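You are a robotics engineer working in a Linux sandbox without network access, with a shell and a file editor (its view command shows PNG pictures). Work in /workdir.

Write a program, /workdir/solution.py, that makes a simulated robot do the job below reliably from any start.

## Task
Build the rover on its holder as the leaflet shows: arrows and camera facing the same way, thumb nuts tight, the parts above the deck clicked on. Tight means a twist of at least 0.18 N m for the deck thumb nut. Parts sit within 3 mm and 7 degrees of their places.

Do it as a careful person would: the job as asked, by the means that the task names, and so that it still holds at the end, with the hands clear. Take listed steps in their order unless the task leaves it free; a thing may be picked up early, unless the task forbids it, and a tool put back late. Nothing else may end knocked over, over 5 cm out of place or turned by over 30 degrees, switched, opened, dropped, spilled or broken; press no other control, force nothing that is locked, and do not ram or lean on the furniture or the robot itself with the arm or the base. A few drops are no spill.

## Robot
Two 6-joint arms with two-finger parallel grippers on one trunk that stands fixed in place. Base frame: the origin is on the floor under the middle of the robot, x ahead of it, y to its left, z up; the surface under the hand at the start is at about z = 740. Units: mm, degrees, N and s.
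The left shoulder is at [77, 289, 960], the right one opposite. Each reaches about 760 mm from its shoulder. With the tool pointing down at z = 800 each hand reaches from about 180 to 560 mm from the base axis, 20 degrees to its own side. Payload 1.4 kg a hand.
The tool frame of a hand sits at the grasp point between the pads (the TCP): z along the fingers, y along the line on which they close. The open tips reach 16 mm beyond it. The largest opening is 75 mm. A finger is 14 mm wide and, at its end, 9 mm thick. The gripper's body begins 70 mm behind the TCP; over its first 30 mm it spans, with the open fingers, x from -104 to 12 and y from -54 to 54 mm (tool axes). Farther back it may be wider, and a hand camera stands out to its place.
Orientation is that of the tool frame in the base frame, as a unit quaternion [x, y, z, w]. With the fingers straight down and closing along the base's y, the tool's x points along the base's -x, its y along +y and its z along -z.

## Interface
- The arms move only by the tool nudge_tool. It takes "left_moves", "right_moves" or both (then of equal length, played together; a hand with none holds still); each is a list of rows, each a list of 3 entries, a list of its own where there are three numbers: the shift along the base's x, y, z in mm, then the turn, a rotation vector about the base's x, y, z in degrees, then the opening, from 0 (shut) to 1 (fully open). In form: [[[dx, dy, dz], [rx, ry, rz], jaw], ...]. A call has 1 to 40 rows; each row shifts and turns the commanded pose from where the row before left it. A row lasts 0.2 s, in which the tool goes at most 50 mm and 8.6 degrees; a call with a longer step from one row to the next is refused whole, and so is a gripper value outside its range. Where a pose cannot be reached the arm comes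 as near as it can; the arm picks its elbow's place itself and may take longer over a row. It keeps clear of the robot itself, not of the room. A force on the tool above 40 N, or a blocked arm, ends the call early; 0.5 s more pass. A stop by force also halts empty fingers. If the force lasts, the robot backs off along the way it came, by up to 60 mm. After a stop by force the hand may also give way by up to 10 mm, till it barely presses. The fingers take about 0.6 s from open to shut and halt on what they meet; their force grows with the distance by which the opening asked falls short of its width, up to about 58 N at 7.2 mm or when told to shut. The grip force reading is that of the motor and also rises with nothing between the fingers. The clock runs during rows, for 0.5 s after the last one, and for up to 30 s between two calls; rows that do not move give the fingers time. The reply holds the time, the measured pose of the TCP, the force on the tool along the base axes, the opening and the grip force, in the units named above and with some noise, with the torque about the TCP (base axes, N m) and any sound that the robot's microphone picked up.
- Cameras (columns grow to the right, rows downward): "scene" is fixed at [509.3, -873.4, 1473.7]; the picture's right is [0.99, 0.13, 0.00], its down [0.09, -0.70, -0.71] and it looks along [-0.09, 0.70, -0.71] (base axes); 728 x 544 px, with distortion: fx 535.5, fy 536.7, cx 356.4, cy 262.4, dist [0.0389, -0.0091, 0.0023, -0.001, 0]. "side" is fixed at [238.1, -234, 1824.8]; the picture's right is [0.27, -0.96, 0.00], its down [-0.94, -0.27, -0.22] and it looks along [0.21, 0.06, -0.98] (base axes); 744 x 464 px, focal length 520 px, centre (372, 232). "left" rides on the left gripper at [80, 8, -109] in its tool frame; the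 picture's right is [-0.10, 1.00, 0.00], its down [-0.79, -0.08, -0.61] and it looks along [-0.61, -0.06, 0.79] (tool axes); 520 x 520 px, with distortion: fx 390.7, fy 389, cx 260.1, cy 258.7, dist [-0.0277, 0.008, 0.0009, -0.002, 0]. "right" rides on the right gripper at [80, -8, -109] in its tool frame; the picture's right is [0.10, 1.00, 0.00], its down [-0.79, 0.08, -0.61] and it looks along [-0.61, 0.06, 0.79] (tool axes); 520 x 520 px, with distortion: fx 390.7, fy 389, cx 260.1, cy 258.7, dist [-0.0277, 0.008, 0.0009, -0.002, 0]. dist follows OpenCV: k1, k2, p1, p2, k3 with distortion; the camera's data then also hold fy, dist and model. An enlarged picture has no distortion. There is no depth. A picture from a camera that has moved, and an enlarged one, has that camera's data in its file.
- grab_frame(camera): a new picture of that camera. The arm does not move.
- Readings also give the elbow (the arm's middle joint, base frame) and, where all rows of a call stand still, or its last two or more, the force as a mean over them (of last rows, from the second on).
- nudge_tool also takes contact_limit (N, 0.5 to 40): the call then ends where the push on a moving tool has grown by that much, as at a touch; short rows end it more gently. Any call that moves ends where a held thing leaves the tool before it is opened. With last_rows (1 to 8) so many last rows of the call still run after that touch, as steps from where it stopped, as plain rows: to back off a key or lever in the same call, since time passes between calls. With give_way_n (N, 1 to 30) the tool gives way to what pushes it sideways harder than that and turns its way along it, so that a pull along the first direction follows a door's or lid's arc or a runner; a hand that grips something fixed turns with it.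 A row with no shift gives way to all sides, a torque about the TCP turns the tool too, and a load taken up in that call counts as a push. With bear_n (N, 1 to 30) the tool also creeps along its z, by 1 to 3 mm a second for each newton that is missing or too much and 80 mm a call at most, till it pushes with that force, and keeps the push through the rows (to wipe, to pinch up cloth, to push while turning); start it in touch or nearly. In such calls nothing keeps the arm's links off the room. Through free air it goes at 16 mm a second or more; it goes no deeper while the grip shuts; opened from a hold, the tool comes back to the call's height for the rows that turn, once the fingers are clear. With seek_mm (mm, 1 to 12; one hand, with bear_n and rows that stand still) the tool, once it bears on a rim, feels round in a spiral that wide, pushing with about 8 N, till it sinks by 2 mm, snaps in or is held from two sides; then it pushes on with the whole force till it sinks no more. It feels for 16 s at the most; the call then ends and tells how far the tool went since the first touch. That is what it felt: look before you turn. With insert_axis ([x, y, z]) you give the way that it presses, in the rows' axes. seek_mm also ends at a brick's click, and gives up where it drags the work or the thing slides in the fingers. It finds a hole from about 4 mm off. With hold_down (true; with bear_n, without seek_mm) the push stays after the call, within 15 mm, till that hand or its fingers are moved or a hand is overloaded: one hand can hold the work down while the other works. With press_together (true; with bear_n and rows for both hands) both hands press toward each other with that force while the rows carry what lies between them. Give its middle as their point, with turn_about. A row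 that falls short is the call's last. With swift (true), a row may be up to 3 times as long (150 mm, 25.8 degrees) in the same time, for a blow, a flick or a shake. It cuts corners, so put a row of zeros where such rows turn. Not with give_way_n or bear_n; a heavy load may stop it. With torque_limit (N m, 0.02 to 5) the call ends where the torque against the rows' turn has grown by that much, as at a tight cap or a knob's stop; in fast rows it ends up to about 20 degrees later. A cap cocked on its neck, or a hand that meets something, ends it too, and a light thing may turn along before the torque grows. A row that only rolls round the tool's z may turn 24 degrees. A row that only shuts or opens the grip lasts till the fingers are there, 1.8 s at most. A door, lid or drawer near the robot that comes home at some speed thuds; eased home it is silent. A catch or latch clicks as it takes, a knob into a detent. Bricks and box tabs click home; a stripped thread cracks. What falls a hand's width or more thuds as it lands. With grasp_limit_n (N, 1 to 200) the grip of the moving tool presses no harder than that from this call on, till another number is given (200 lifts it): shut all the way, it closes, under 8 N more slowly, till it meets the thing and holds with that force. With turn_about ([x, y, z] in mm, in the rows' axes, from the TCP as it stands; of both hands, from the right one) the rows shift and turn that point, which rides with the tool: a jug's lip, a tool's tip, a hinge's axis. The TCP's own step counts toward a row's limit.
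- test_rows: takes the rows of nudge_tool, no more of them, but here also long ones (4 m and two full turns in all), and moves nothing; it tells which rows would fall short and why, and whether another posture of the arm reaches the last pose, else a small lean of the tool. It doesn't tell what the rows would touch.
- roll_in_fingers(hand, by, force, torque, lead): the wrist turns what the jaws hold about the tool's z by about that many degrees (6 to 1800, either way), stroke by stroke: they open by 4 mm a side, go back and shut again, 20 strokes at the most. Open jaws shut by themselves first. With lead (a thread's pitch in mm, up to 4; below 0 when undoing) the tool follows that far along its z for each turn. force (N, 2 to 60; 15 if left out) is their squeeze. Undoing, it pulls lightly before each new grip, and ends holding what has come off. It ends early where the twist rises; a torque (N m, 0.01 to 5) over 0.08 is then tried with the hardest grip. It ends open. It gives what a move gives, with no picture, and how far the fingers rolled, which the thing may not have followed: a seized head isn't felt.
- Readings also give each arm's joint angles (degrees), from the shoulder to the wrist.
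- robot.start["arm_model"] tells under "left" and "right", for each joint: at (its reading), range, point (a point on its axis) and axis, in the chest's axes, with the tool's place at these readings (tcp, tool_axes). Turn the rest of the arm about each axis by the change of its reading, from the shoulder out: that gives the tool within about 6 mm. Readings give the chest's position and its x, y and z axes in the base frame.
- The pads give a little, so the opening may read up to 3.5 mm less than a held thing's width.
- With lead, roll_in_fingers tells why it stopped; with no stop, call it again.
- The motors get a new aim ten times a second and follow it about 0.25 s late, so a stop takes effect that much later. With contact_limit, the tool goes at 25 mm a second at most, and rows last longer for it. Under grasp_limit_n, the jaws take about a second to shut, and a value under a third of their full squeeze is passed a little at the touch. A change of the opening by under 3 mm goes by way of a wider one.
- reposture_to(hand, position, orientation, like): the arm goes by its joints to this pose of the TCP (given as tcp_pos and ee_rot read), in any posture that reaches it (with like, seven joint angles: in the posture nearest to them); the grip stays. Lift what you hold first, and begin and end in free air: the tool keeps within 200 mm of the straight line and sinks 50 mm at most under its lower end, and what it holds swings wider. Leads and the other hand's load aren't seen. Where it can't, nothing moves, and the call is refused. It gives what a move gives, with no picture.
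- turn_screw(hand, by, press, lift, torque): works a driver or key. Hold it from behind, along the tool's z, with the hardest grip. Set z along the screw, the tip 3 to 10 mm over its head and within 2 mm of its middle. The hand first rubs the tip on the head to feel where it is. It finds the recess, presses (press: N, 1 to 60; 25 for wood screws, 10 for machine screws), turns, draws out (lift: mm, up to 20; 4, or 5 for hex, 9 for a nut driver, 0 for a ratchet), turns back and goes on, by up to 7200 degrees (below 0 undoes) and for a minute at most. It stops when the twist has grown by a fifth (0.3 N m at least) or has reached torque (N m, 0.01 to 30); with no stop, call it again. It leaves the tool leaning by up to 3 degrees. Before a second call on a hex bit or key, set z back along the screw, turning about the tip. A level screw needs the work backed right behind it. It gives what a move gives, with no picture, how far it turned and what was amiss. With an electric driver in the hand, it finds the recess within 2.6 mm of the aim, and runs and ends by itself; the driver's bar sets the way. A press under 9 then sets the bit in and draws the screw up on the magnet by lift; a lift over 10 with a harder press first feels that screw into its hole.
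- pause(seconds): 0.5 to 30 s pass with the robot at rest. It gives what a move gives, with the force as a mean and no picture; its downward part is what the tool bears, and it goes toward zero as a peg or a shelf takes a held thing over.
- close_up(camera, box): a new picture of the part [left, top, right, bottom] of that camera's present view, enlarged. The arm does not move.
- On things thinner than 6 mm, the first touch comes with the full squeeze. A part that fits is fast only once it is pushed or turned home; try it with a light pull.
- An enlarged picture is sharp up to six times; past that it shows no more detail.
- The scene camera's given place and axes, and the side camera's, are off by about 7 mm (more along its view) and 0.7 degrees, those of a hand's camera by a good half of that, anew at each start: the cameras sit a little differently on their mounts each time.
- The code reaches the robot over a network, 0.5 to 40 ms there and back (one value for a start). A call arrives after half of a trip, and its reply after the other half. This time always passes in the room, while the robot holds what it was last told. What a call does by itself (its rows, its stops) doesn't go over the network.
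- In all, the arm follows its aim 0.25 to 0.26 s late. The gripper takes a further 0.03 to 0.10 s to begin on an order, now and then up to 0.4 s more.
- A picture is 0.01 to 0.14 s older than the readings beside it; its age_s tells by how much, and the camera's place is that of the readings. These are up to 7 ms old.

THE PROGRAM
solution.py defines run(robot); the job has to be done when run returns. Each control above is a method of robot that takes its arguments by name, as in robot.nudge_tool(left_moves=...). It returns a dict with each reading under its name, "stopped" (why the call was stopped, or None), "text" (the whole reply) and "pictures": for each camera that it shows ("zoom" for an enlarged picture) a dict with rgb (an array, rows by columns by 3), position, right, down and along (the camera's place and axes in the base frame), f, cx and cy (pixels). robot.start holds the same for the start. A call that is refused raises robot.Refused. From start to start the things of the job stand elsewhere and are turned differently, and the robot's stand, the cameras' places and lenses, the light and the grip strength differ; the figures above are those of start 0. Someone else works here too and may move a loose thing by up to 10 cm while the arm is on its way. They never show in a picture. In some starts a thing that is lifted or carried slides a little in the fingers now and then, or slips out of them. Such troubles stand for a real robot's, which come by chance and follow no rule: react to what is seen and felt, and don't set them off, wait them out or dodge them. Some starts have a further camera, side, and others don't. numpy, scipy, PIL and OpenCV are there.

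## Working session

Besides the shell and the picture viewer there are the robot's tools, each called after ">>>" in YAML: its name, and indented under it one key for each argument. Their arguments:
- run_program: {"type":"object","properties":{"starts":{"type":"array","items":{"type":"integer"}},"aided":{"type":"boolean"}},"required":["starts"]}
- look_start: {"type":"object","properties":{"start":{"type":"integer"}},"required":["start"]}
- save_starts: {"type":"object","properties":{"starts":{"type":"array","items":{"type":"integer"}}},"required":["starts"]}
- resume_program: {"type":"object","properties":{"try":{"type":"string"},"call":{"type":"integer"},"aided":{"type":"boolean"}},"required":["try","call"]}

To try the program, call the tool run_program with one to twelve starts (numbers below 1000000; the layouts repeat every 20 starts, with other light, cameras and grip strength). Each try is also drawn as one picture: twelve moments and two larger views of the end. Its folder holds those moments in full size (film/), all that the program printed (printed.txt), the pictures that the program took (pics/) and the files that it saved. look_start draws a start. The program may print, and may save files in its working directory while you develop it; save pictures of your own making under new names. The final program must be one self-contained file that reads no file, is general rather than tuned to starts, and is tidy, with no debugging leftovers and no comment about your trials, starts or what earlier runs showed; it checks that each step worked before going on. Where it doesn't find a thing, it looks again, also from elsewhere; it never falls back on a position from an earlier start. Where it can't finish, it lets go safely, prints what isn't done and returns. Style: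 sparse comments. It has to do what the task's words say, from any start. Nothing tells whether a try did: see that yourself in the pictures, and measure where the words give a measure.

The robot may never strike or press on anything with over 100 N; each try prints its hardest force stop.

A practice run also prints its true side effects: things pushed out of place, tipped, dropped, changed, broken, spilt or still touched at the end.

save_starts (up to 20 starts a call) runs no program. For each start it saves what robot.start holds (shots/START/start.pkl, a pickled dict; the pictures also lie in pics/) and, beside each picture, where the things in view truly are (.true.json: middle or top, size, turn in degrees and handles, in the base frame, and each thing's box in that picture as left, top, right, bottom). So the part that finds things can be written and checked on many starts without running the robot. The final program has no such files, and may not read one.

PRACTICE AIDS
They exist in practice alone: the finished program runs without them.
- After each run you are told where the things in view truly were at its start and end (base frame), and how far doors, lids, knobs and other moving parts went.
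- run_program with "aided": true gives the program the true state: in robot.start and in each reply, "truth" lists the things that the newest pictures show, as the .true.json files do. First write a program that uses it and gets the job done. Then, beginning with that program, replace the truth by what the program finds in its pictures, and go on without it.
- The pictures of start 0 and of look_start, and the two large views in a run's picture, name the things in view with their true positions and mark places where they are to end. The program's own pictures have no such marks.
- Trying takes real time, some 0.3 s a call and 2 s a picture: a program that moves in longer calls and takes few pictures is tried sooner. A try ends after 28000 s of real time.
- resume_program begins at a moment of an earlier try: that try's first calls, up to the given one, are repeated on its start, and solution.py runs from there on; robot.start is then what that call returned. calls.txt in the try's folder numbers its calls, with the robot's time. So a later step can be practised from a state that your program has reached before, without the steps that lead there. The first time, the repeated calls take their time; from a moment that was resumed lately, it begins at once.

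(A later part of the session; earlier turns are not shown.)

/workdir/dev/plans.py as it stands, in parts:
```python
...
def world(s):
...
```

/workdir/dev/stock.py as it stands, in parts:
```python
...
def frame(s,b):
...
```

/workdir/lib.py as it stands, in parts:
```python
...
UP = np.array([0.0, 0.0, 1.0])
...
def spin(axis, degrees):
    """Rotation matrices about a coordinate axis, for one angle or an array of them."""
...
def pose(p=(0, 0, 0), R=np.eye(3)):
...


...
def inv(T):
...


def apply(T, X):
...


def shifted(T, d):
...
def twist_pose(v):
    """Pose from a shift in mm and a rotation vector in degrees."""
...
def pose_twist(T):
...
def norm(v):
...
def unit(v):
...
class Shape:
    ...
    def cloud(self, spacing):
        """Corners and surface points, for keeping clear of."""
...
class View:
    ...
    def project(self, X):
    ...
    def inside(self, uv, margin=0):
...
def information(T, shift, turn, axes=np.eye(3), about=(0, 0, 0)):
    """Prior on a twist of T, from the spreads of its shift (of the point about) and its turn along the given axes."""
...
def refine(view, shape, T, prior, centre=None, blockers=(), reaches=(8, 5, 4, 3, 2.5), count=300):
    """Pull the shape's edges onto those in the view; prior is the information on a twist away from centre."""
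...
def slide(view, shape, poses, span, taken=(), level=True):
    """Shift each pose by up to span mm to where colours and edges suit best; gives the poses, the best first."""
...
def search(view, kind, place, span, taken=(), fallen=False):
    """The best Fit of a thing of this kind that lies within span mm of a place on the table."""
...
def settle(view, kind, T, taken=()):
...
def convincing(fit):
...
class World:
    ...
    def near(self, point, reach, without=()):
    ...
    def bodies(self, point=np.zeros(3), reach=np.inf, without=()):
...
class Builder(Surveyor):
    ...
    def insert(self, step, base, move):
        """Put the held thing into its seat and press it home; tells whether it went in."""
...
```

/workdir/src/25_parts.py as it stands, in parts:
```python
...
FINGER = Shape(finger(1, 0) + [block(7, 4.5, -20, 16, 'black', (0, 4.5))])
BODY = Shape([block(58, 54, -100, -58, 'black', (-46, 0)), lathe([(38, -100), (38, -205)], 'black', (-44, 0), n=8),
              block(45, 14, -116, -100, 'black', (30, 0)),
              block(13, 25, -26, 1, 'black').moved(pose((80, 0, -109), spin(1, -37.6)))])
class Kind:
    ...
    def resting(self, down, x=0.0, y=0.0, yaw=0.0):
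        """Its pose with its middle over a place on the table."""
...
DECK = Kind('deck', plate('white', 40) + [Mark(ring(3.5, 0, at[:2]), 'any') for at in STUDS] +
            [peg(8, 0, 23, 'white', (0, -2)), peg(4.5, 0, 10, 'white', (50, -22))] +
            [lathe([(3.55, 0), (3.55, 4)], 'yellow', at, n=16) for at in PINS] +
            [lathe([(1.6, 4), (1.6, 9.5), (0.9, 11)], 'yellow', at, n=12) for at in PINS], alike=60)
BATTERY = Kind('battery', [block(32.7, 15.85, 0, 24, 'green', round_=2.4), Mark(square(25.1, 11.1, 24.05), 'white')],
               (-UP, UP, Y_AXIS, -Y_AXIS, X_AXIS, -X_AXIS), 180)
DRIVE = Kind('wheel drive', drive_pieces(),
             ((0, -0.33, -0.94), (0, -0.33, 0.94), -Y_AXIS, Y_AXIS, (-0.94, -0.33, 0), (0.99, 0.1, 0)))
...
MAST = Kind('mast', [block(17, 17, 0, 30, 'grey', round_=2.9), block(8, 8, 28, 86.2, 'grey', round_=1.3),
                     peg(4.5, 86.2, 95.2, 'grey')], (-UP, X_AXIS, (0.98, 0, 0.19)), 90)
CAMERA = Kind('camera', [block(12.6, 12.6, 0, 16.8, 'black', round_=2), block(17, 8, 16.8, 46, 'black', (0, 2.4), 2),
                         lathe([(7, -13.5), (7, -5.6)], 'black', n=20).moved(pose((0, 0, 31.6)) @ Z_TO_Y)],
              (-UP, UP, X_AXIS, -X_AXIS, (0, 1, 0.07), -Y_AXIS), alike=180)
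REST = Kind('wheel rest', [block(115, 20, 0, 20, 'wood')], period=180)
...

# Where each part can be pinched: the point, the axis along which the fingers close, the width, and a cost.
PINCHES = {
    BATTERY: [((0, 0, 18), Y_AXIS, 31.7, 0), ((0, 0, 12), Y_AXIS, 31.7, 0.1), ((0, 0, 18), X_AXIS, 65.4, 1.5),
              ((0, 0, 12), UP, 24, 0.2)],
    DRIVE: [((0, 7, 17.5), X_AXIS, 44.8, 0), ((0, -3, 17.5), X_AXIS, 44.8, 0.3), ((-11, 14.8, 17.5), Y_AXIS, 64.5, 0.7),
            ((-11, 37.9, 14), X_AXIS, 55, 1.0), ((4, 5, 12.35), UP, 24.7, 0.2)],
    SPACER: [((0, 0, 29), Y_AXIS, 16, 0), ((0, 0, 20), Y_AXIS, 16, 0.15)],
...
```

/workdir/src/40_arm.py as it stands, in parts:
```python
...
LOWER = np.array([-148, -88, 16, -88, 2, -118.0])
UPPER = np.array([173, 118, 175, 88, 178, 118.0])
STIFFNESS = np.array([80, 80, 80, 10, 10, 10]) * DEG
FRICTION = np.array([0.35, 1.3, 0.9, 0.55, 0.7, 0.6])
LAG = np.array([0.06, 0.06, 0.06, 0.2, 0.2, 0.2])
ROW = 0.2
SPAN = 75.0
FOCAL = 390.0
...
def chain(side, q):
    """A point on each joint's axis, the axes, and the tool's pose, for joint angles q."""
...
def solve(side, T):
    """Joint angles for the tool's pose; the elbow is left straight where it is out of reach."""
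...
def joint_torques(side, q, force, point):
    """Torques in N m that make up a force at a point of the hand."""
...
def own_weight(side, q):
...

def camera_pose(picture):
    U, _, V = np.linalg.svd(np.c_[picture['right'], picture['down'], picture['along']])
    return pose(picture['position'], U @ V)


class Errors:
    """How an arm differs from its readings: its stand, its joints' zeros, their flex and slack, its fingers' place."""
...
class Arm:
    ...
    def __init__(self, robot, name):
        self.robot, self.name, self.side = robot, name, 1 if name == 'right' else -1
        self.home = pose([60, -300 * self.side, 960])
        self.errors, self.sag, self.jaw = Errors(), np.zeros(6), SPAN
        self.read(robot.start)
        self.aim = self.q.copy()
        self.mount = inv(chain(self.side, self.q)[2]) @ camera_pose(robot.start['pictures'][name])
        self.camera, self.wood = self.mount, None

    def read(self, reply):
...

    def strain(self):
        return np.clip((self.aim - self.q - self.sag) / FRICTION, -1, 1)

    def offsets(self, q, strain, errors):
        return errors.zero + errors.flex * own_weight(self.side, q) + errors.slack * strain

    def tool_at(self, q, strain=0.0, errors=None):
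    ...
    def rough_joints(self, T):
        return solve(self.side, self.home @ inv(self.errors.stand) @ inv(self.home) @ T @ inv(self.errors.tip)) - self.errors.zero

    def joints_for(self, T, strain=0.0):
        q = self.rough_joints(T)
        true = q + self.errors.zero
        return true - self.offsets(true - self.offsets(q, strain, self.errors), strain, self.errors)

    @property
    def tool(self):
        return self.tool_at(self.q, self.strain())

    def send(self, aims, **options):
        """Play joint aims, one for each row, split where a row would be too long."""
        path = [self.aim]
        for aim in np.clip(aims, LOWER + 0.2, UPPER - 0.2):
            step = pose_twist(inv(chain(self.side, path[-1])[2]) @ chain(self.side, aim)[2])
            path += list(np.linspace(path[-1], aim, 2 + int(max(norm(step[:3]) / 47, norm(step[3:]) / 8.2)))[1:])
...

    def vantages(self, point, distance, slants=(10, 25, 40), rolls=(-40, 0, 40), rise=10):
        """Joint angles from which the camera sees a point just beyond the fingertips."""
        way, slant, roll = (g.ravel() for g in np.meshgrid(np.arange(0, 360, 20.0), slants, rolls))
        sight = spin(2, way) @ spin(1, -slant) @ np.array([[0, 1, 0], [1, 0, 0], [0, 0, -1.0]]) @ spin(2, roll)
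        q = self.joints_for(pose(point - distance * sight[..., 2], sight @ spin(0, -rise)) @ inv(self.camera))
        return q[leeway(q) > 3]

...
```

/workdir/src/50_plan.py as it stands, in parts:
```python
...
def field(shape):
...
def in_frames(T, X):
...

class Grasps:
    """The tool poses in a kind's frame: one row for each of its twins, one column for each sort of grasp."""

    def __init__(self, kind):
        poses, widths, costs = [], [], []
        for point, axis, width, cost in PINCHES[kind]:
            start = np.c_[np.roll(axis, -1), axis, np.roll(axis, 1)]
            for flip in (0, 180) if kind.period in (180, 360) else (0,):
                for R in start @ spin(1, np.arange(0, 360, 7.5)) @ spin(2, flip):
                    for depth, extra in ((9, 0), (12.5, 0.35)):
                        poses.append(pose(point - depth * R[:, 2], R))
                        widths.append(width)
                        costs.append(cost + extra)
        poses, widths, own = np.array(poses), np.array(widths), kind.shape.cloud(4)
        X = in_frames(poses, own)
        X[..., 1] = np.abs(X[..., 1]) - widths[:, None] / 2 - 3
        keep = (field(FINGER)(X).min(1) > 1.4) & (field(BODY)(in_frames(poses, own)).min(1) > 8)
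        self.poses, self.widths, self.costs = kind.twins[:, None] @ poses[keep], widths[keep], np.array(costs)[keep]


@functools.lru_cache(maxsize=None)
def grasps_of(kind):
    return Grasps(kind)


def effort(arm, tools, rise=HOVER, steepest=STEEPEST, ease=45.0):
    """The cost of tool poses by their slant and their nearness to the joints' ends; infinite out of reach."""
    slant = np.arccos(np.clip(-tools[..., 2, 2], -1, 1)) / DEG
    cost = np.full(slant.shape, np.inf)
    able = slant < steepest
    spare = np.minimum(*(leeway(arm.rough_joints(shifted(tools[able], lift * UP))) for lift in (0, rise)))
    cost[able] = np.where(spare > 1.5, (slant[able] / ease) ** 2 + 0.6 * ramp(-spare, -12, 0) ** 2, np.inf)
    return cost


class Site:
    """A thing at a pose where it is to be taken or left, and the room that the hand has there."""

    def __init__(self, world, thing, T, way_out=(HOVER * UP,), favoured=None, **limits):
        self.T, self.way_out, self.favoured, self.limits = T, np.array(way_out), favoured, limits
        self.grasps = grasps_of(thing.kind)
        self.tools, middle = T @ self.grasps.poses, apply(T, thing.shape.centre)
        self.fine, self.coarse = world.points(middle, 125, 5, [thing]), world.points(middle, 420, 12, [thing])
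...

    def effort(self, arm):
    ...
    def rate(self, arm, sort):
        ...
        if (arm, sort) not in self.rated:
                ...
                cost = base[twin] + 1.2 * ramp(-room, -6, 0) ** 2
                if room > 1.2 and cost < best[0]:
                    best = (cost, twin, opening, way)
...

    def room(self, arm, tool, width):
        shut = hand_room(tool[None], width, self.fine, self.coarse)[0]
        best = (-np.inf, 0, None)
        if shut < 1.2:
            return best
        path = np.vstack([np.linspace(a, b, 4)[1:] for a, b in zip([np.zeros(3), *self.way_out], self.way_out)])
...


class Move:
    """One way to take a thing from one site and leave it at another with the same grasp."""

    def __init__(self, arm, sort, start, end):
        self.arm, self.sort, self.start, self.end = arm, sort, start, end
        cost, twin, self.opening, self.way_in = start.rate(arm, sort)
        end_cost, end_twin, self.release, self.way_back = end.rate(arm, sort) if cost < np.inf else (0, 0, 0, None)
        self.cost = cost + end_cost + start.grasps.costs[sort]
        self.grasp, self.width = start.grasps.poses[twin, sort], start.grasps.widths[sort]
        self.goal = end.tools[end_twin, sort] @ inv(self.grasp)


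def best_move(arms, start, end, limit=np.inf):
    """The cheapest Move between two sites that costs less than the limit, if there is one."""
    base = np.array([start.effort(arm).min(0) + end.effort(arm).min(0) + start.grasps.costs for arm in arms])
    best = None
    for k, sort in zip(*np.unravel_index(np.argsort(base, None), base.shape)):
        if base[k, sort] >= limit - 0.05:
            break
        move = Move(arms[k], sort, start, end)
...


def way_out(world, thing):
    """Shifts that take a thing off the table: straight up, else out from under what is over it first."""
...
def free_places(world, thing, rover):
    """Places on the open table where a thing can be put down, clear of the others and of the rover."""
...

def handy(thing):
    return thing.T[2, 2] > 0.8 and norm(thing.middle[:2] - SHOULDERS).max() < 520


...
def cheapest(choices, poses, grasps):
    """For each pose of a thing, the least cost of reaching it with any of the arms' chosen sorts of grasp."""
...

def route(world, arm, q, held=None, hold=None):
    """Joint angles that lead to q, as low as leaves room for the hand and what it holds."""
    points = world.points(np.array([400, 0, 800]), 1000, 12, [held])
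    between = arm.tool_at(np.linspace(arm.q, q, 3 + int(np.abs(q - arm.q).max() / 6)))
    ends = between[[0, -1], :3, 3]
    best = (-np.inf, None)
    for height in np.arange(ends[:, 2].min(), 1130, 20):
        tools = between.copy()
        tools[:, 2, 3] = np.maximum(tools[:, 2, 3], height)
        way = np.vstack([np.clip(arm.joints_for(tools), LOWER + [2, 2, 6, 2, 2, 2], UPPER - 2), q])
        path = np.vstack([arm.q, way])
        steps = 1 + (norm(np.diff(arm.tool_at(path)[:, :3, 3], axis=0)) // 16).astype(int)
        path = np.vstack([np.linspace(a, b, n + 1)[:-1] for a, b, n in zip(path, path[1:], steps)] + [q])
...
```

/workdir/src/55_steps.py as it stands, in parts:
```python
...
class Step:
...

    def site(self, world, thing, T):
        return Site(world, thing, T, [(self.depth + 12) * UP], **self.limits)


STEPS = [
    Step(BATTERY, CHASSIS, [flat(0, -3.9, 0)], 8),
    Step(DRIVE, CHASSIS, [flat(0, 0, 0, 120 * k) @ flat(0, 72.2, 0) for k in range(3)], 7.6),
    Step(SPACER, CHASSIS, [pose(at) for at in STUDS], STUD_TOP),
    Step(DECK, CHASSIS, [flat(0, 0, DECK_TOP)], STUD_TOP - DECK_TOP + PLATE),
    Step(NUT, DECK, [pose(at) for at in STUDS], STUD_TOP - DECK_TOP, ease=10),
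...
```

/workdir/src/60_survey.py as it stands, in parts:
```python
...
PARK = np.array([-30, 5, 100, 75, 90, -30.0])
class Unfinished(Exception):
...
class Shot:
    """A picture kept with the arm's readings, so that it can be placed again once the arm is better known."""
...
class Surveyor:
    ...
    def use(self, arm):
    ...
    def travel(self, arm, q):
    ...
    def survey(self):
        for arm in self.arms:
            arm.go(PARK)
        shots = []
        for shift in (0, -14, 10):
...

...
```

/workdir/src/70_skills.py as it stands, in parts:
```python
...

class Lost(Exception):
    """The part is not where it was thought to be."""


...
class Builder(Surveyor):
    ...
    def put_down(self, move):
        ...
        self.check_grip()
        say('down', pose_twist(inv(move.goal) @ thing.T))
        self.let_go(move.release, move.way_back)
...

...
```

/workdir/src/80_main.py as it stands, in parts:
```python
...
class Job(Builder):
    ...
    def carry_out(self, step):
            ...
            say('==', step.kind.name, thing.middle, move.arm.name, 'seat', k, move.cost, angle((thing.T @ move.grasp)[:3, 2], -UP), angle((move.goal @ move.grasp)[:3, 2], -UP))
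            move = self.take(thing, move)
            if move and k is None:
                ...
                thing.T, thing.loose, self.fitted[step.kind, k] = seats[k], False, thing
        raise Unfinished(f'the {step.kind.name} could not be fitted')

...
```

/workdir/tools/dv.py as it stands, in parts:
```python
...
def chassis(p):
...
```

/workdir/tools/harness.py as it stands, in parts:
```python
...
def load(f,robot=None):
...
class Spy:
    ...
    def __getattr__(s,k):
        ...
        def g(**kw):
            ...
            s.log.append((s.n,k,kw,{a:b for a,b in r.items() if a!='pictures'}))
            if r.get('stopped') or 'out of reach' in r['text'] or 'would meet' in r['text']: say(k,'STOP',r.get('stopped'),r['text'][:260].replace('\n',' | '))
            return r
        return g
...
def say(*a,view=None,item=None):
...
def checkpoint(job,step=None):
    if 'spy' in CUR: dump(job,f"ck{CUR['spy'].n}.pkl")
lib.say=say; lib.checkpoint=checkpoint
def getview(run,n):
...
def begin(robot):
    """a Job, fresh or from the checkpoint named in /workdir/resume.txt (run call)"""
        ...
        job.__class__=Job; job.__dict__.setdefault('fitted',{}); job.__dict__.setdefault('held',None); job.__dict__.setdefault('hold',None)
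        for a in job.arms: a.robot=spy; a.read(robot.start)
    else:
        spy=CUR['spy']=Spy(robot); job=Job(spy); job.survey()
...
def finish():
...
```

```bash
cd /workdir
grep -rhoE "(row [0-9]+[^|]{0,160}(reach|meet)[^|]{0,160})" runs/*/printed.txt runs/*/say.txt 2>/dev/null | sed 's/[0-9.]\+/N/g' | sort | uniq -c | sort -rn | head -5; grep -h STOP runs/*/say.txt | cut -c1-330 | head -3; grep -rh "reposture" runs/*/solution.py | head -3; grep -rhi -o ".\{0,80\}short.\{0,200\}" runs/00*/printed.txt | head -3
```

```text
      1 row N (row N: the arm would meet the other arm; short by N mm and N degrees)']
      1 row N (row N: joint N at its end (N is at the shoulder); short by N mm and N degrees; no clear posture reaches the last pose from here)
139 nudge_tool STOP stopped in row 25 (right hand): the force on the tool passed its limit at 41 N (the readings are from after the stop); the commanded pose is now the measured one time: 252.7 | left_tcp_pos: [274.4, 451.2, 981.8] | left_ee_rot: [-0.001, 1.0, 0.003, 0.009] | left_contact_force: [0.3, -0.2, 1.0] | left_wrist_tor
    r=robot.reposture_to(hand=h,position=[440,-330,880.],orientation=[0,1,0,0]); print(r['time'],Q(r)-q0,r['text'][-500:])
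right hand would fall short: row 1 (row 1: joint 4 at its end (1 is at the shoulder); short by 360.0 mm and 0.0 degrees; no clear posture reaches the last pose from here)
oached as far as the arm can: row 22 (row 22: the arm would meet the other arm; short by 2.0 mm and 3.0 degrees)']
```

```bash
cd /workdir && cat > /tmp/ed.py <<'EOF'
import re
def sub(f,a,b,n=1):
    s=open(f).read(); assert a in s,(f,a[:60]); open(f,'w').write(s.replace(a,b) if n==0 else s.replace(a,b,n))
def between(f,a,b,new):
    s=open(f).read(); i=s.index(a); j=s.index(b,i) if b else len(s); open(f,'w').write(s[:i]+new+s[j:])
EOF
cp /tmp/ed.py tools/ed.py; cat > /tmp/e.py <<'EOF'
from ed import *
f='src/40_arm.py'
sub(f,"FRICTION = np.array([0.35, 1.3, 0.9, 0.55, 0.7, 0.6])\n","FASTEST = np.array([40, 35, 40, 45, 45, 60.0])\n")
sub(f,"def camera_pose(picture):",'''def friction(side, q):
    """Degrees by which each joint trails its aim; that grows with the joint's load."""
    return [0.33, 0.45, 0.35, 0.5, 0.63, 0.57] + np.abs(own_weight(side, q)) * [0, 0.085, 0.09, 0.3, 0.3, 0]


def camera_pose(picture):''')
sub(f,"self.errors, self.sag, self.jaw = Errors(), np.zeros(6), SPAN","self.errors, self.jaw, self.load = Errors(), SPAN, (0.0, np.zeros(3))")
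between(f,"    def strain(self):","    def offsets(",'''    def sag(self, q):
        """What must be added to the aims to bear the arm and its load: a weight at a point in the tool's frame."""
        weight, point = self.load
        T = chain(self.side, q)[2]
        torque = joint_torques(self.side, q, weight * UP, T[..., :3, 3] + T[..., :3, :3] @ point)
        return torque / STIFFNESS - 0.02 * own_weight(self.side, q)

    def strain(self):
        return np.clip((self.aim - self.q - self.sag(self.q)) / friction(self.side, self.q), -1, 1)

''')
between(f,"    @property\n    def tool(self):","    def vantages(",'''    def nearest_joints(self, tools):
        """Joint angles for tool poses; where a joint would pass its end, the tool leans in or out instead."""
        across = unit(np.cross(tools[:, :3, 3] - self.home[:3, 3], UP))
        leans = np.r_[0, np.outer(np.arange(3, 50, 3), [1, -1]).ravel()]
        turns = Rotation.from_rotvec((leans[:, None, None] * DEG * across).reshape(-1, 3)).as_matrix()
        q = self.joints_for(pose(tools[:, :3, 3], turns.reshape(len(leans), -1, 3, 3) @ tools[:, :3, :3]))
        spare = np.minimum(q - LOWER - [0, 0, 12, 0, 0, 0], UPPER - q)[..., 1:4].min(-1)
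        best = np.argmax(np.minimum(spare, 2.5) - 0.01 * np.abs(leans)[:, None], 0)
        return np.clip(q[best, np.arange(len(tools))], LOWER + [2, 2, 6, 2, 2, 2], UPPER - 2)

    @property
    def tool(self):
        return self.tool_at(self.q, self.strain())

    def synchronise(self, q=None):
        """Give the arm an aim outright, so that it is known again."""
        self.aim = np.clip(self.q + self.sag(self.q), LOWER + 1, UPPER - 1) if q is None else q
        T = chain(self.side, self.aim)[2]
        self.read(self.robot.reposture_to(hand=self.name, position=T[:3, 3].tolist(), like=np.insert(self.aim, 2, 0).tolist(),
                                          orientation=Rotation.from_matrix(T[:3, :3]).as_quat().tolist()))

    def send(self, aims, **options):
        """Play joint aims, one for each row, split where a row would be too long; tells whether all were played."""
        path = [self.aim]
        for aim in np.clip(aims, LOWER + 0.3, UPPER - 0.3):
            step = pose_twist(inv(chain(self.side, path[-1])[2]) @ chain(self.side, aim)[2])
            path += list(np.linspace(path[-1], aim, 2 + int(max(norm(step[:3]) / 47, norm(step[3:]) / 8.2)))[1:])
        T = chain(self.side, path)[2]
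        shifts = np.diff(T[:, :3, 3], axis=0)
        turns = Rotation.from_matrix(T[1:, :3, :3] @ T[:-1, :3, :3].transpose(0, 2, 1)).as_rotvec() / DEG
        rows = [[s, t, self.jaw / SPAN] for s, t in zip(shifts.tolist(), turns.tolist())]
        for first in range(0, len(rows), 40):
            self.read(self.robot.nudge_tool(**{self.name + '_moves': rows[first:first + 40]}, **options))
            self.aim = path[min(first + 40, len(rows))]
            if self.stopped or 'short by' in self.text:
                stopped = self.stopped or 'out of reach'
                self.synchronise()
                self.stopped = stopped
                return False
        return True

    def follow(self, path, hold=2, still=0.1):
        """Run through joint angles, one for each row."""
        path = np.vstack([self.q, path])
        steps = np.diff(path, axis=0)
        ways = np.sign(steps) * (np.abs(path - self.q).max(0) > still)
        for k in range(1, len(ways)):
            ways[k] = np.where(np.abs(steps[k]) < 0.01, ways[k - 1], ways[k])
        aims = path[1:] + self.sag(path[1:]) + friction(self.side, path[1:]) * ways
        aims[:-1] += (steps[1:] + steps[:-1]) / 2 * LAG / ROW
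        return self.send(np.vstack([aims] + [aims[-1]] * hold))

    def paced(self, route, speed):
        """One set of joint angles for each row along a route, easing in and out; speed is in mm a second."""
        route = np.vstack([np.linspace(a, b, 9)[:-1] for a, b in zip([self.q, *route], route)] + [route[-1]])
        T = chain(self.side, route)[2]
        steps = pose_twist(inv(T[:-1]) @ T[1:])
        seconds = np.r_[0, np.cumsum(np.max([norm(steps[:, :3]) / speed, norm(steps[:, 3:]) / min(38, speed / 2.5),
                                             np.max(np.abs(np.diff(route, axis=0)) / FASTEST, 1)], 0))]
        ease = 1 + speed // 90
        k = np.arange(int(seconds[-1] / ROW + ease) + 1) + 0.5
        rate = np.minimum(np.minimum(k + 0.3, k[::-1]) / ease, 1)
        at = np.cumsum(rate) / rate.sum() * seconds[-1]
        return np.stack([np.interp(at, seconds, joint) for joint in route.T], 1)

    def go(self, route, speed=180.0, hold=2):
        return self.follow(self.paced(np.atleast_2d(route), speed), hold)

    def glide(self, targets, speed=70.0, hold=2, point=None):
        """Move the tool along straight lines through the poses; for a point's sake, the wrist does the finest turn."""
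        tools = [self.tool]
        for T in targets:
            start, twist = tools[-1], pose_twist(inv(tools[-1]) @ T)
            tools += list(start @ twist_pose(np.linspace(0, 1, 2 + int(norm(twist[:3]) / 12))[1:, None] * twist))
        q = self.joints_for(np.array(tools), self.strain())
        steps = np.diff(q, axis=0)
        strain = np.where(np.abs(steps) > 0.1, np.sign(steps), self.strain())
        q = self.joints_for(np.array(tools[1:]), strain)
        if point is not None and np.abs(q[:, 0] - self.q[0]).max() < 0.3:
            points, axes, _ = chain(self.side, q[-1])
            J = np.vstack([np.cross(axes, point - points).T * DEG, axes.T]) * np.c_[[3, 3, 3, 1, 1, 3]]
            q += np.outer(self.q[0] - q[:, 0], np.r_[1, np.linalg.lstsq(J[:, 1:], -J[:, 0], rcond=None)[0]])
        return self.go(np.clip(q, LOWER, UPPER), speed, hold)

    def pushing(self, force, point, q):
        """The aims that make a force at a point of the hand, with the joints at q."""
        ways = np.sign(self.joints_for(shifted(self.tool, 3 * unit(force))) - self.joints_for(self.tool))
        return q + self.sag(q) + friction(self.side, q) * ways + joint_torques(self.side, q, force, point) / STIFFNESS

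    def push(self, force, point, q=None, rows=4, hold=2):
        aim = self.pushing(force, point, self.q if q is None else q)
        return self.send(np.vstack([np.linspace(self.aim, aim, rows + 1)[1:]] + [aim] * hold))

    def relax(self):
        return self.send(np.linspace(self.aim, self.q + self.sag(self.q), 3)[1:])

    def set_jaw(self, width, rows=1):
        self.jaw = float(np.clip(width, 0, SPAN))
        return self.send([self.aim] * rows)

    def snap(self, point=None, radius=None):
        """A picture, enlarged round a point if one is given, taken once the arm is still."""
        box = [0, 0, 520, 520]
        if point is not None:
            x, y, z = apply(inv(self.tool @ self.camera), point)
            half = np.clip(FOCAL * radius / max(z, 1), 44, 260)
            middle = np.clip(np.array([x, y]) * FOCAL / max(z, 1) + 260, half, 520 - half)
            box = np.r_[middle - half, middle + half].round().astype(int).tolist()
        for _ in range(3):
            picture = self.robot.close_up(camera=self.name, box=box)['pictures']['zoom']
            before, self.q = self.q, solve(self.side, camera_pose(picture) @ inv(self.mount))
            if norm(np.diff(chain(self.side, [before, self.q])[2][:, :3, 3], axis=0)) < 0.8:
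                break
            say('moving', self.q - before)
            self.read(self.robot.pause(seconds=0.5))
        return picture

''')
f='src/50_plan.py'
between(f,"def route(world","        path = np.vstack([arm.q, way])",'''def route(world, arm, q, held=None, hold=None):
    """Joint angles that lead to q, as low as leaves room for the hand and what it holds."""
    points = world.points(np.array([400, 0, 800]), 1000, 12, [held])
    between = arm.tool_at(np.linspace(arm.q, q, 3 + int(np.abs(q - arm.q).max() / 6)))
    ends = between[[0, -1], :3, 3]
    best = (-np.inf, None)
    for height in np.arange(ends[:, 2].min(), 1130, 20):
        up, down = (np.arange(12, height - z, 24)[:, None] * UP for z in ends[:, 2])
        across = shifted(between, np.maximum(height - between[:, 2, 3:], 0) * UP)
        tools = [shifted(between[0], d) for d in up] + list(across[1:-1]) + [shifted(between[-1], d) for d in down[::-1]]
        way = np.vstack([arm.nearest_joints(np.array(tools)), q])
''')
EOF
./py /tmp/e.py
```

```text
(no output)
```

```bash
cd /workdir && cat > /tmp/e.py <<'EOF'
from ed import *
f='src/40_arm.py'
between(f,"        T = chain(self.side, self.aim)[2]\n        self.read(self.robot.reposture_to","    def send(",'''        T = chain(self.side, self.aim)[2]
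        try:
            self.read(self.robot.reposture_to(hand=self.name, position=T[:3, 3].tolist(), like=np.insert(self.aim, 2, 0).tolist(),
                                              orientation=Rotation.from_matrix(T[:3, :3]).as_quat().tolist()))
        except self.robot.Refused:
            say('refused reposture')
            self.aim = self.q.copy()

''')
f='src/60_survey.py'
sub(f,"            arm.go(PARK)\n","            arm.synchronise()\n            arm.go(PARK)\n")
f='src/25_parts.py'
sub(f,"\n# Where each part","WEIGHTS = {BATTERY: 1.0, DRIVE: 0.9, DECK: 1.2, MAST: 0.4, CAMERA: 0.3}\n\n# Where each part")
f='src/50_plan.py'
between(f,"class Grasps:","def effort(",'''class Grasps:
    """Tool poses in a kind's frame: one row for each of its twins, one column for each sort of grasp."""

    def __init__(self, kind, poses, widths, costs):
        self.poses, self.widths, self.costs = kind.twins[:, None] @ np.array(poses), np.array(widths), np.array(costs)


@functools.lru_cache(maxsize=None)
def grasps_of(kind):
    poses, widths, costs = [], [], []
    for point, axis, width, cost in PINCHES[kind]:
        start = np.c_[np.roll(axis, -1), axis, np.roll(axis, 1)]
        for flip in (0, 180) if kind.period in (180, 360) else (0,):
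            for R in start @ spin(1, np.arange(0, 360, 7.5)) @ spin(2, flip):
                for depth, extra in ((9, 0), (12.5, 0.35)):
                    poses.append(pose(point - depth * R[:, 2], R))
                    widths.append(width)
                    costs.append(cost + extra)
    poses, widths, own = np.array(poses), np.array(widths), kind.shape.cloud(4)
    X = in_frames(poses, own)
    X[..., 1] = np.abs(X[..., 1]) - widths[:, None] / 2 - 3
    keep = (field(FINGER)(X).min(1) > 1.4) & (field(BODY)(in_frames(poses, own)).min(1) > 8)
    return Grasps(kind, poses[keep], widths[keep], np.array(costs)[keep])


''')
sub(f,"favoured=None, **limits):","favoured=None, grasps=None, **limits):")
sub(f,"self.grasps = grasps_of(thing.kind)","self.grasps = grasps or grasps_of(thing.kind)")
sub(f,"        best = (-np.inf, 0, None)\n        if shut < 1.2:\n            return best","        best = (-np.inf, 0, None)\n        if shut < self.least:\n            return best")
sub(f,"if room > 1.2 and cost","if room > self.least and cost")
sub(f,"        self.tools, middle = T @","        self.least = 0.3 if grasps else 1.2\n        self.tools, middle = T @")
between(f,"class Move:","def best_move",'''class Move:
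    """One way to take a thing from one site and leave it at another with the same grasp."""

    def __init__(self, arm, sort, start, end):
        self.arm, self.start, self.end = arm, start, end
        self.cost, twin, self.opening, self.way_in = start.rate(arm, sort)
        self.grasp, self.width = start.grasps.poses[twin, sort], start.grasps.widths[sort]
        if self.cost < np.inf:
            self.cost += start.grasps.costs[sort] + self.end_at(end, sort, self.grasp)

    def end_at(self, site, sort, grasp):
        """Leave the thing at this site, if the hand has room there; gives the cost."""
        cost, twin, release, way_back = site.rate(self.arm, sort)
        if cost < np.inf:
            self.end, self.goal, self.release, self.way_back = site, site.tools[twin, sort] @ inv(grasp), release, way_back
        return cost


''')
f='src/55_steps.py'
sub(f,'''    def site(self, world, thing, T):
        return Site(world, thing, T, [(self.depth + 12) * UP], **self.limits)''','''    def site(self, world, thing, T, **options):
        return Site(world, thing, T, [(self.depth + 12) * UP], **{**self.limits, **options})''')
f='src/70_skills.py'
between(f,"class Lost",None,'''PROBES = [(0, 0)] * 3 + [radius * spin(2, way)[:2, 0] for radius, first in ((1.3, 0), (2.4, 45)) for way in first + np.array([0, 180, 90, 270])]


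class Lost(Exception):
    """A part is not where it was thought to be; it may lie near the place given."""


def centred(hold, grasp):
    """The nearest pose in the hand that the closed fingers allow."""
    off = pose_twist(hold @ grasp)
    return twist_pose(off * [1, 0, 1, 0, 1, 0]) @ inv(grasp)


def close(A, B, shift, turn):
    off = pose_twist(inv(A) @ B)
    return norm(off[:3]) < shift and norm(off[3:]) < turn


class Builder(Surveyor):
    def look(self, arm, point=None, radius=None):
        return Shot(arm, point, radius).view()

    def refit(self, view, thing, span):
        """Correct a thing's pose from the view, if it shows it within span mm of where it was."""
        others = self.world.bodies(thing.middle, 110, [thing, self.held])
        fit = settle(view, thing.kind, slide(view, thing.shape, [thing.T], span, others)[0], others)
        say('refit', thing.kind.name, pose_twist(inv(thing.T) @ fit.T), fit.found, fit.match, fit.seen, view=view, item=(thing.shape, fit.T))
        if convincing(fit):
            thing.T, thing.trust = fit.T, fit.score
        return convincing(fit)

    def locate(self, arm, thing):
        view = self.look(arm)
        for other in self.world.near(thing.middle, 70, [thing]):
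            if (other.loose or other.kind is REST) and view.inside(view.project(other.middle), 10):
                self.refit(view, other, 10)
        if not self.refit(view, thing, 16):
            fit = search(view, thing.kind, thing.middle, 30, self.world.bodies(thing.middle, 130, [thing]), fallen=True)
            say('search', fit.found, fit.match, fit.seen, view=view, item=(thing.shape, fit.T))
            if not convincing(fit):
                raise self.lose(thing)
            thing.T = fit.T

    def lose(self, thing):
        self.world.things.remove(thing)
        return Lost(thing.middle)

    def approach(self, thing, move):
        """Bring the open hand over the thing and look; gives the move as it can be made from there."""
        arm = move.arm
        self.use(arm)
        for _ in range(3):
            above = shifted(thing.T @ move.grasp, move.way_in + 22 * UP)
            arm.jaw = min(move.opening + 10, SPAN)
            self.travel(arm, arm.nearest_joints(above[None])[0])
            self.locate(arm, thing)
            move = best_move([arm], Site(self.world, thing, thing.T, way_out(self.world, thing), above), move.end)
            if move is None or close(above, shifted(thing.T @ move.grasp, move.way_in + 22 * UP), 22, 18):
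                return move
        return None

    def reach(self, thing, move):
        """Lower the fingers round the thing; tells whether they stand well."""
        arm = move.arm
        arm.jaw = move.opening
        arm.glide([shifted(thing.T @ move.grasp, share * move.way_in) for share in (1, 0.6, 0)], 50)
        for tolerance in (1, 1.3, 1.8):
            view, others = self.look(arm), self.world.bodies(thing.middle, 110, [thing])
            prior = information(thing.T, (2, 2, 1), (1, 1, 2), about=thing.shape.centre)
            fit = refine(view, thing.shape, thing.T, prior, blockers=others, reaches=(12, 8, 5, 4, 3, 2.5))
            off = pose_twist(inv(arm.tool) @ fit.T @ move.grasp)
            say('at grasp', off, fit.found, fit.match, view=view, item=(thing.shape, fit.T))
            if fit.found < 0.35 or fit.match < 0.4:
                return False
            thing.T = fit.T
            if np.all(np.abs(off) < tolerance * np.array([2, 2.2, 2, 2.5, 4, 2.5])):
                return True
            arm.glide([thing.T @ move.grasp])
        return False

    def take(self, thing, move):
        """Pick the thing up; gives the move as it was carried out, or None if the thing is still where it lay."""
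        move = self.approach(thing, move)
        if move is None:
            return None
        arm = move.arm
        if self.reach(thing, move):
            self.hold = centred(inv(arm.tool) @ thing.T, move.grasp)
            arm.set_jaw(0)
            say('closed', arm.gap - move.width)
            if -4.5 < arm.gap - move.width < 3:
                self.held, self.move = thing, move
                arm.load = (WEIGHTS.get(thing.kind, 0.15), apply(self.hold, thing.shape.centre))
                arm.glide([shifted(arm.tool, shift) for shift in move.start.way_out], hold=0)
                self.check_grip()
                return move
            arm.set_jaw(move.opening)
        thing.failures.append(thing.T @ move.grasp)
        arm.glide([shifted(arm.tool, move.way_in)])
        return None

    def check_grip(self):
        arm, thing = self.active, self.held
        thing.T = arm.tool @ self.hold
        if arm.gap < self.move.width - 7:
            self.held, arm.load = None, (0.0, np.zeros(3))
            raise self.lose(thing)

    def carry(self, T):
        """Bring the held thing to a pose, or as near to it as the arm can."""
        arm = self.active
        self.travel(arm, arm.nearest_joints((T @ inv(self.hold))[None])[0])
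        self.check_grip()

    def lower(self, goal, heights, speed, hold=2):
        """Move the held thing straight through some heights over its goal."""
        self.active.glide([shifted(goal, z * UP) @ inv(self.hold) for z in heights], speed, hold, goal[:3, 3])
        self.check_grip()
        off = pose_twist(inv(goal) @ self.held.T)
        off[:3] = self.held.T[:3, 3] - goal[:3, 3]
        say('   at', off, heard(self.active.text))
        return off

    def measure_hold(self, view):
        """Find how the thing sits in the fingers now; tells whether the view showed that."""
        arm, thing, grasp = self.active, self.held, self.move.grasp
        tool, others = arm.tool, self.world.bodies(thing.middle, 60, [thing])

        def pulled(hold):
            T = tool @ centred(hold, grasp)
            prior = information(T, (3, 0.6, 3), (0.8, 4, 0.8), tool[:3, :3], grasp[:3, 3])
            return refine(view, thing.shape, tool @ hold, prior, T, others, (10, 7, 5, 4, 3, 2.5))

        fit = pulled(self.hold)
        if fit.found < 0.62:
            turns = pose((0, 0, 9)) @ pose(R=spin(1, np.arange(-48, 49, 6))) @ pose((0, 0, -9))
            poses = slide(view, thing.shape, tool @ turns @ self.hold, 14, level=False)[:4]
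            other = max((pulled(inv(tool) @ T) for T in poses), key=lambda f: f.found)
            fit = other if other.found > max(fit.found + 0.08, 0.5) else fit
        say('hold', pose_twist(inv(tool) @ fit.T @ grasp), fit.found, fit.match, fit.seen, view=view, item=(thing.shape, fit.T))
        if fit.found > 0.35:
            self.hold, thing.T = inv(tool) @ fit.T, fit.T
        return fit.found > 0.35

    def as_held(self):
        """What a Site must know to judge the grasp that the hand really has."""
        return dict(grasps=Grasps(self.held.kind, [inv(self.hold)], [self.move.width], [0]))

    def let_go(self):
        arm, thing, move = self.active, self.held, self.move
        arm.load = (0.0, np.zeros(3))
        arm.relax()
        thing.T, self.held = arm.tool @ self.hold, None
        arm.set_jaw(move.release)
        arm.glide([shifted(arm.tool, move.way_back)])

    def put_down(self, planned=True):
        """Leave the held thing on the table: where the move meant it to go if that can be, else at the nearest free place."""
        arm, thing, move = self.active, self.held, self.move
        for _ in range(3):
            if not planned:
                site = resting_site(self.world, arm, thing, self.chassis.T, self.as_held()['grasps'])
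                if site is None:
                    raise Unfinished(f'there is no place to put the {thing.kind.name} down')
                move.end_at(site, 0, inv(self.hold))
            before = self.hold
            self.carry(shifted(move.goal, 30 * UP))
            self.measure_hold(self.look(arm))
            planned = close(before, self.hold, 6, 6)
            if planned:
                break
        self.lower(move.goal, (16, -5), 40)
        self.let_go()
        thing.T, thing.failures = pose(np.r_[thing.T[:2, 3], move.goal[2, 3]], thing.T[:3, :3]), []

    def sight(self, view, base, goal):
        """The goal as this arm must reach for it, going by where the view shows its base."""
        others = self.world.bodies(base.middle, 60, [base])
        prior = information(base.T, (3, 3, 2), (0.4, 0.4, 0.6), about=apply(inv(base.T), goal[:3, 3]))
        fit = refine(view, base.shape, base.T, prior, blockers=others, reaches=(12, 9, 6, 4, 3, 2.5), count=500)
        if fit.found < 0.45:
            T = slide(view, base.shape, [base.T], 9, others)[0]
            other = refine(view, base.shape, T, prior, base.T, others, (9, 6, 4, 3, 2.5), 500)
            fit = max(fit, other, key=lambda f: f.found)
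        say('base', pose_twist(inv(goal) @ fit.T @ inv(base.T) @ goal), fit.found, fit.seen, view=view, item=(base.shape, fit.T))
        return fit.T @ inv(base.T) @ goal if fit.found > 0.3 else None

    def line_up(self, step, base):
        """Hold the thing over its seat and measure both; gives the goal, or None if this grasp will not do."""
        arm, thing, move = self.active, self.held, self.move
        for _ in range(3):
            over = shifted(move.goal, (step.depth + 22) * UP)
            if not close(thing.T, over, 9, 4):
                self.carry(over)
            view = self.look(arm)
            if not self.measure_hold(view):
                return None
            site = step.site(self.world, thing, move.end.T, favoured=move.goal @ inv(self.hold), **self.as_held())
            if move.end_at(site, 0, inv(self.hold)) == np.inf:
                return None
            if close(thing.T, shifted(move.goal, (step.depth + 22) * UP), 12, 9):
                return self.sight(view, base, move.goal)
        return None

    def insert(self, step, base):
        """Put the held thing into its seat and press it home; tells whether it went in."""
        arm, thing, bias = self.active, self.held, np.zeros(3)
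        for probe in PROBES:
            goal = self.line_up(step, base)
            if goal is None:
                return False
            aim = shifted(goal, np.r_[probe, 0] + bias)
            off = self.lower(aim, (step.depth + 10, step.depth - 8), 25)
            if off[2] < step.depth - 3:
                if off[2] > 3:
                    self.lower(pose(np.r_[thing.T[:2, 3], goal[2, 3]], goal[:3, :3]), [-2], 40)
                arm.push(-step.push * UP, goal[:3, 3])
                self.check_grip()
                say('pushed', pose_twist(inv(goal) @ thing.T), heard(arm.text))
                if self.seated(step, base):
                    return True
                arm.relax()
            else:
                bias[:2] -= 0.4 * np.clip(off[:2] + bias[:2], -2, 2)
            self.lower(pose(np.r_[thing.T[:2, 3], goal[2, 3]], goal[:3, :3]), [step.depth + 22], 60)
        return False

    def seated(self, step, base):
        view = self.look(self.active)
        self.measure_hold(view)
        goal = self.sight(view, base, self.move.goal)
        off = pose_twist(inv(self.move.goal if goal is None else goal) @ self.held.T)
        say('seated', off)
        return norm(off[:2]) < 2.6 and abs(off[2]) < 2.6 and norm(off[3:5]) < 3.5
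''')
f='src/50_plan.py'
sub(f,"def handy(thing):",'''def resting_site(world, arm, thing, rover, grasps):
    """A near place on the table where a thing can be left with the grasp that the hand has, upright if that can be."""
    kind = thing.kind
    places, crowding = free_places(world, thing, rover)
    errand = crowding + norm(places - thing.middle[:2]) / 400
    order = np.argsort(errand)[:40]
    for down in sorted(kind.downs, key=lambda d: d[2]):
        poses = np.array([kind.resting(down, 0, 0, yaw) for yaw in range(0, 360, 20)])
        poses = pose(np.c_[places[order], 0 * order])[:, None] @ poses
        cost = errand[order, None] + cheapest({arm: {0: 0}}, poses, grasps)
        for i, j in list(zip(*np.unravel_index(np.argsort(cost, None), cost.shape)))[:25]:
            site = cost[i, j] < np.inf and Site(world, thing, poses[i, j], grasps=grasps)
            if site and site.rate(arm, 0)[0] < np.inf:
                return site
    return None


def handy(thing):''')
f='src/80_main.py'
between(f,"            move = self.take(thing, move)","        raise Unfinished(f'the {step",'''            if not self.take(thing, move):
                continue
            if k is None:
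                self.put_down()
            elif self.insert(step, base):
                self.let_go()
                thing.T, thing.loose, self.fitted[step.kind, k] = seats[k], False, thing
            else:
                self.put_down(planned=False)
''')
sub('tools/harness.py',"lib.say=say;","def heard(t): return ' '.join(l for l in t.split('\\n') if not l.startswith(('left','right','time','chest')))[:200]\nlib.heard=heard; lib.say=say;")
sub('tools/harness.py',"if r.get('stopped') or 'out of reach' in r['text'] or 'would meet' in r['text']: say(k,'STOP',r.get('stopped'),r['text'][:260].replace('\\n',' | '))","if k not in('close_up','grab_frame') and heard(r['text']): say(k,'TEXT',heard(r['text']))")
sub('tools/harness.py',"for a in job.arms: a.robot=spy; a.read(robot.start)","for a in job.arms:\n            a.robot=spy; a.read(robot.start); a.__dict__.pop('sag',None); a.__dict__.setdefault('load',(0.,np.zeros(3)))")
sub('src/70_skills.py',"off, heard(self.active.text))","off)")
sub('src/70_skills.py',"thing.T), heard(arm.text))","thing.T))")
EOF
./py /tmp/e.py; cat > solution.py <<'EOF'
import sys; sys.path[:0]=['/workdir','/workdir/tools']
from harness import *
def run(robot):
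    job=begin(robot)
    try:
        for a in job.arms: a.synchronise()
        for step in STEPS[:3]: job.carry_out(step)
        checkpoint(job)
    except Exception: print(traceback.format_exc()[-600:])
    finish()
EOF
echo "021_start1 54" > resume.txt; ./py -c "import lib"
```

```text
(no output)
```

>>> resume_program:
  try: "017_start1"
  call: 54

```text
start 1: the program ran to its end; ended at 465 s after 238 calls; force stops 0; side effects: none; picture: runs/024_start1/film.png
truly, at the start (base frame, mm): wheel drive middle [471.0, 313.0, 762.0], turned 142.0 degrees; wheel drive middle [505.0, 175.0, 762.0], turned -18.0 degrees; wheel drive middle [625.0, 325.0, 762.0], turned 27.0 degrees; battery pack middle [402.0, 150.0, 752.0], turned -96.0 degrees; deck spacer middle [381.0, 301.0, 760.0], turned 57.0 degrees; deck spacer middle [321.0, -143.0, 760.0], turned 103.0 degrees; deck spacer middle [456.0, 93.0, 760.0], turned -100.0 degrees; rover deck middle [425.0, -425.0, 754.0], turned -84.0 degrees; deck thumb nut middle [512.0, 20.0, 747.0], turned -69.0 degrees; deck thumb nut middle [339.0, 24.0, 747.0], turned -2.0 degrees; deck thumb nut middle [697.0, -167.0, 747.0], turned -17.0 degrees; driver board middle [614.0, -277.0, 749.0], turned 63.0 degrees; camera mast middle [605.0, -375.0, 787.0], turned -7.0 degrees; mast camera middle [726.0, -422.0, 763.0], turned -168.0 degrees; stop button middle [532.0, -590.0, 755.0], turned 27.0 degrees; rover chassis middle [450.0, -130.0, 793.0], turned -90.0 degrees
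truly, at the end (base frame, mm): wheel drive middle [404.0, -59.0, 782.0], turned 120.0 degrees; wheel drive middle [541.0, -121.0, 782.0], turned 0.0 degrees; wheel drive middle [418.0, -208.0, 782.0], turned -120.0 degrees; battery pack middle [450.0, -130.0, 782.0], turned -91.0 degrees; deck spacer middle [498.0, -55.0, 790.0], turned 66.0 degrees; deck spacer middle [366.0, -129.0, 790.0], turned -101.0 degrees; deck spacer middle [497.0, -205.0, 790.0], turned -115.0 degrees; rover deck middle [425.0, -425.0, 754.0], turned -84.0 degrees; deck thumb nut middle [512.0, 20.0, 747.0], turned -69.0 degrees; deck thumb nut middle [339.0, 24.0, 747.0], turned -2.0 degrees; deck thumb nut middle [697.0, -167.0, 747.0], turned -17.0 degrees; driver board middle [614.0, -277.0, 749.0], turned 63.0 degrees; camera mast middle [605.0, -375.0, 787.0], turned -7.0 degrees; mast camera middle [726.0, -422.0, 763.0], turned -168.0 degrees; stop button middle [532.0, -590.0, 755.0], turned 27.0 degrees; rover chassis middle [450.0, -129.0, 793.0], turned -90.0 degrees
calls 292 cpu 28
```

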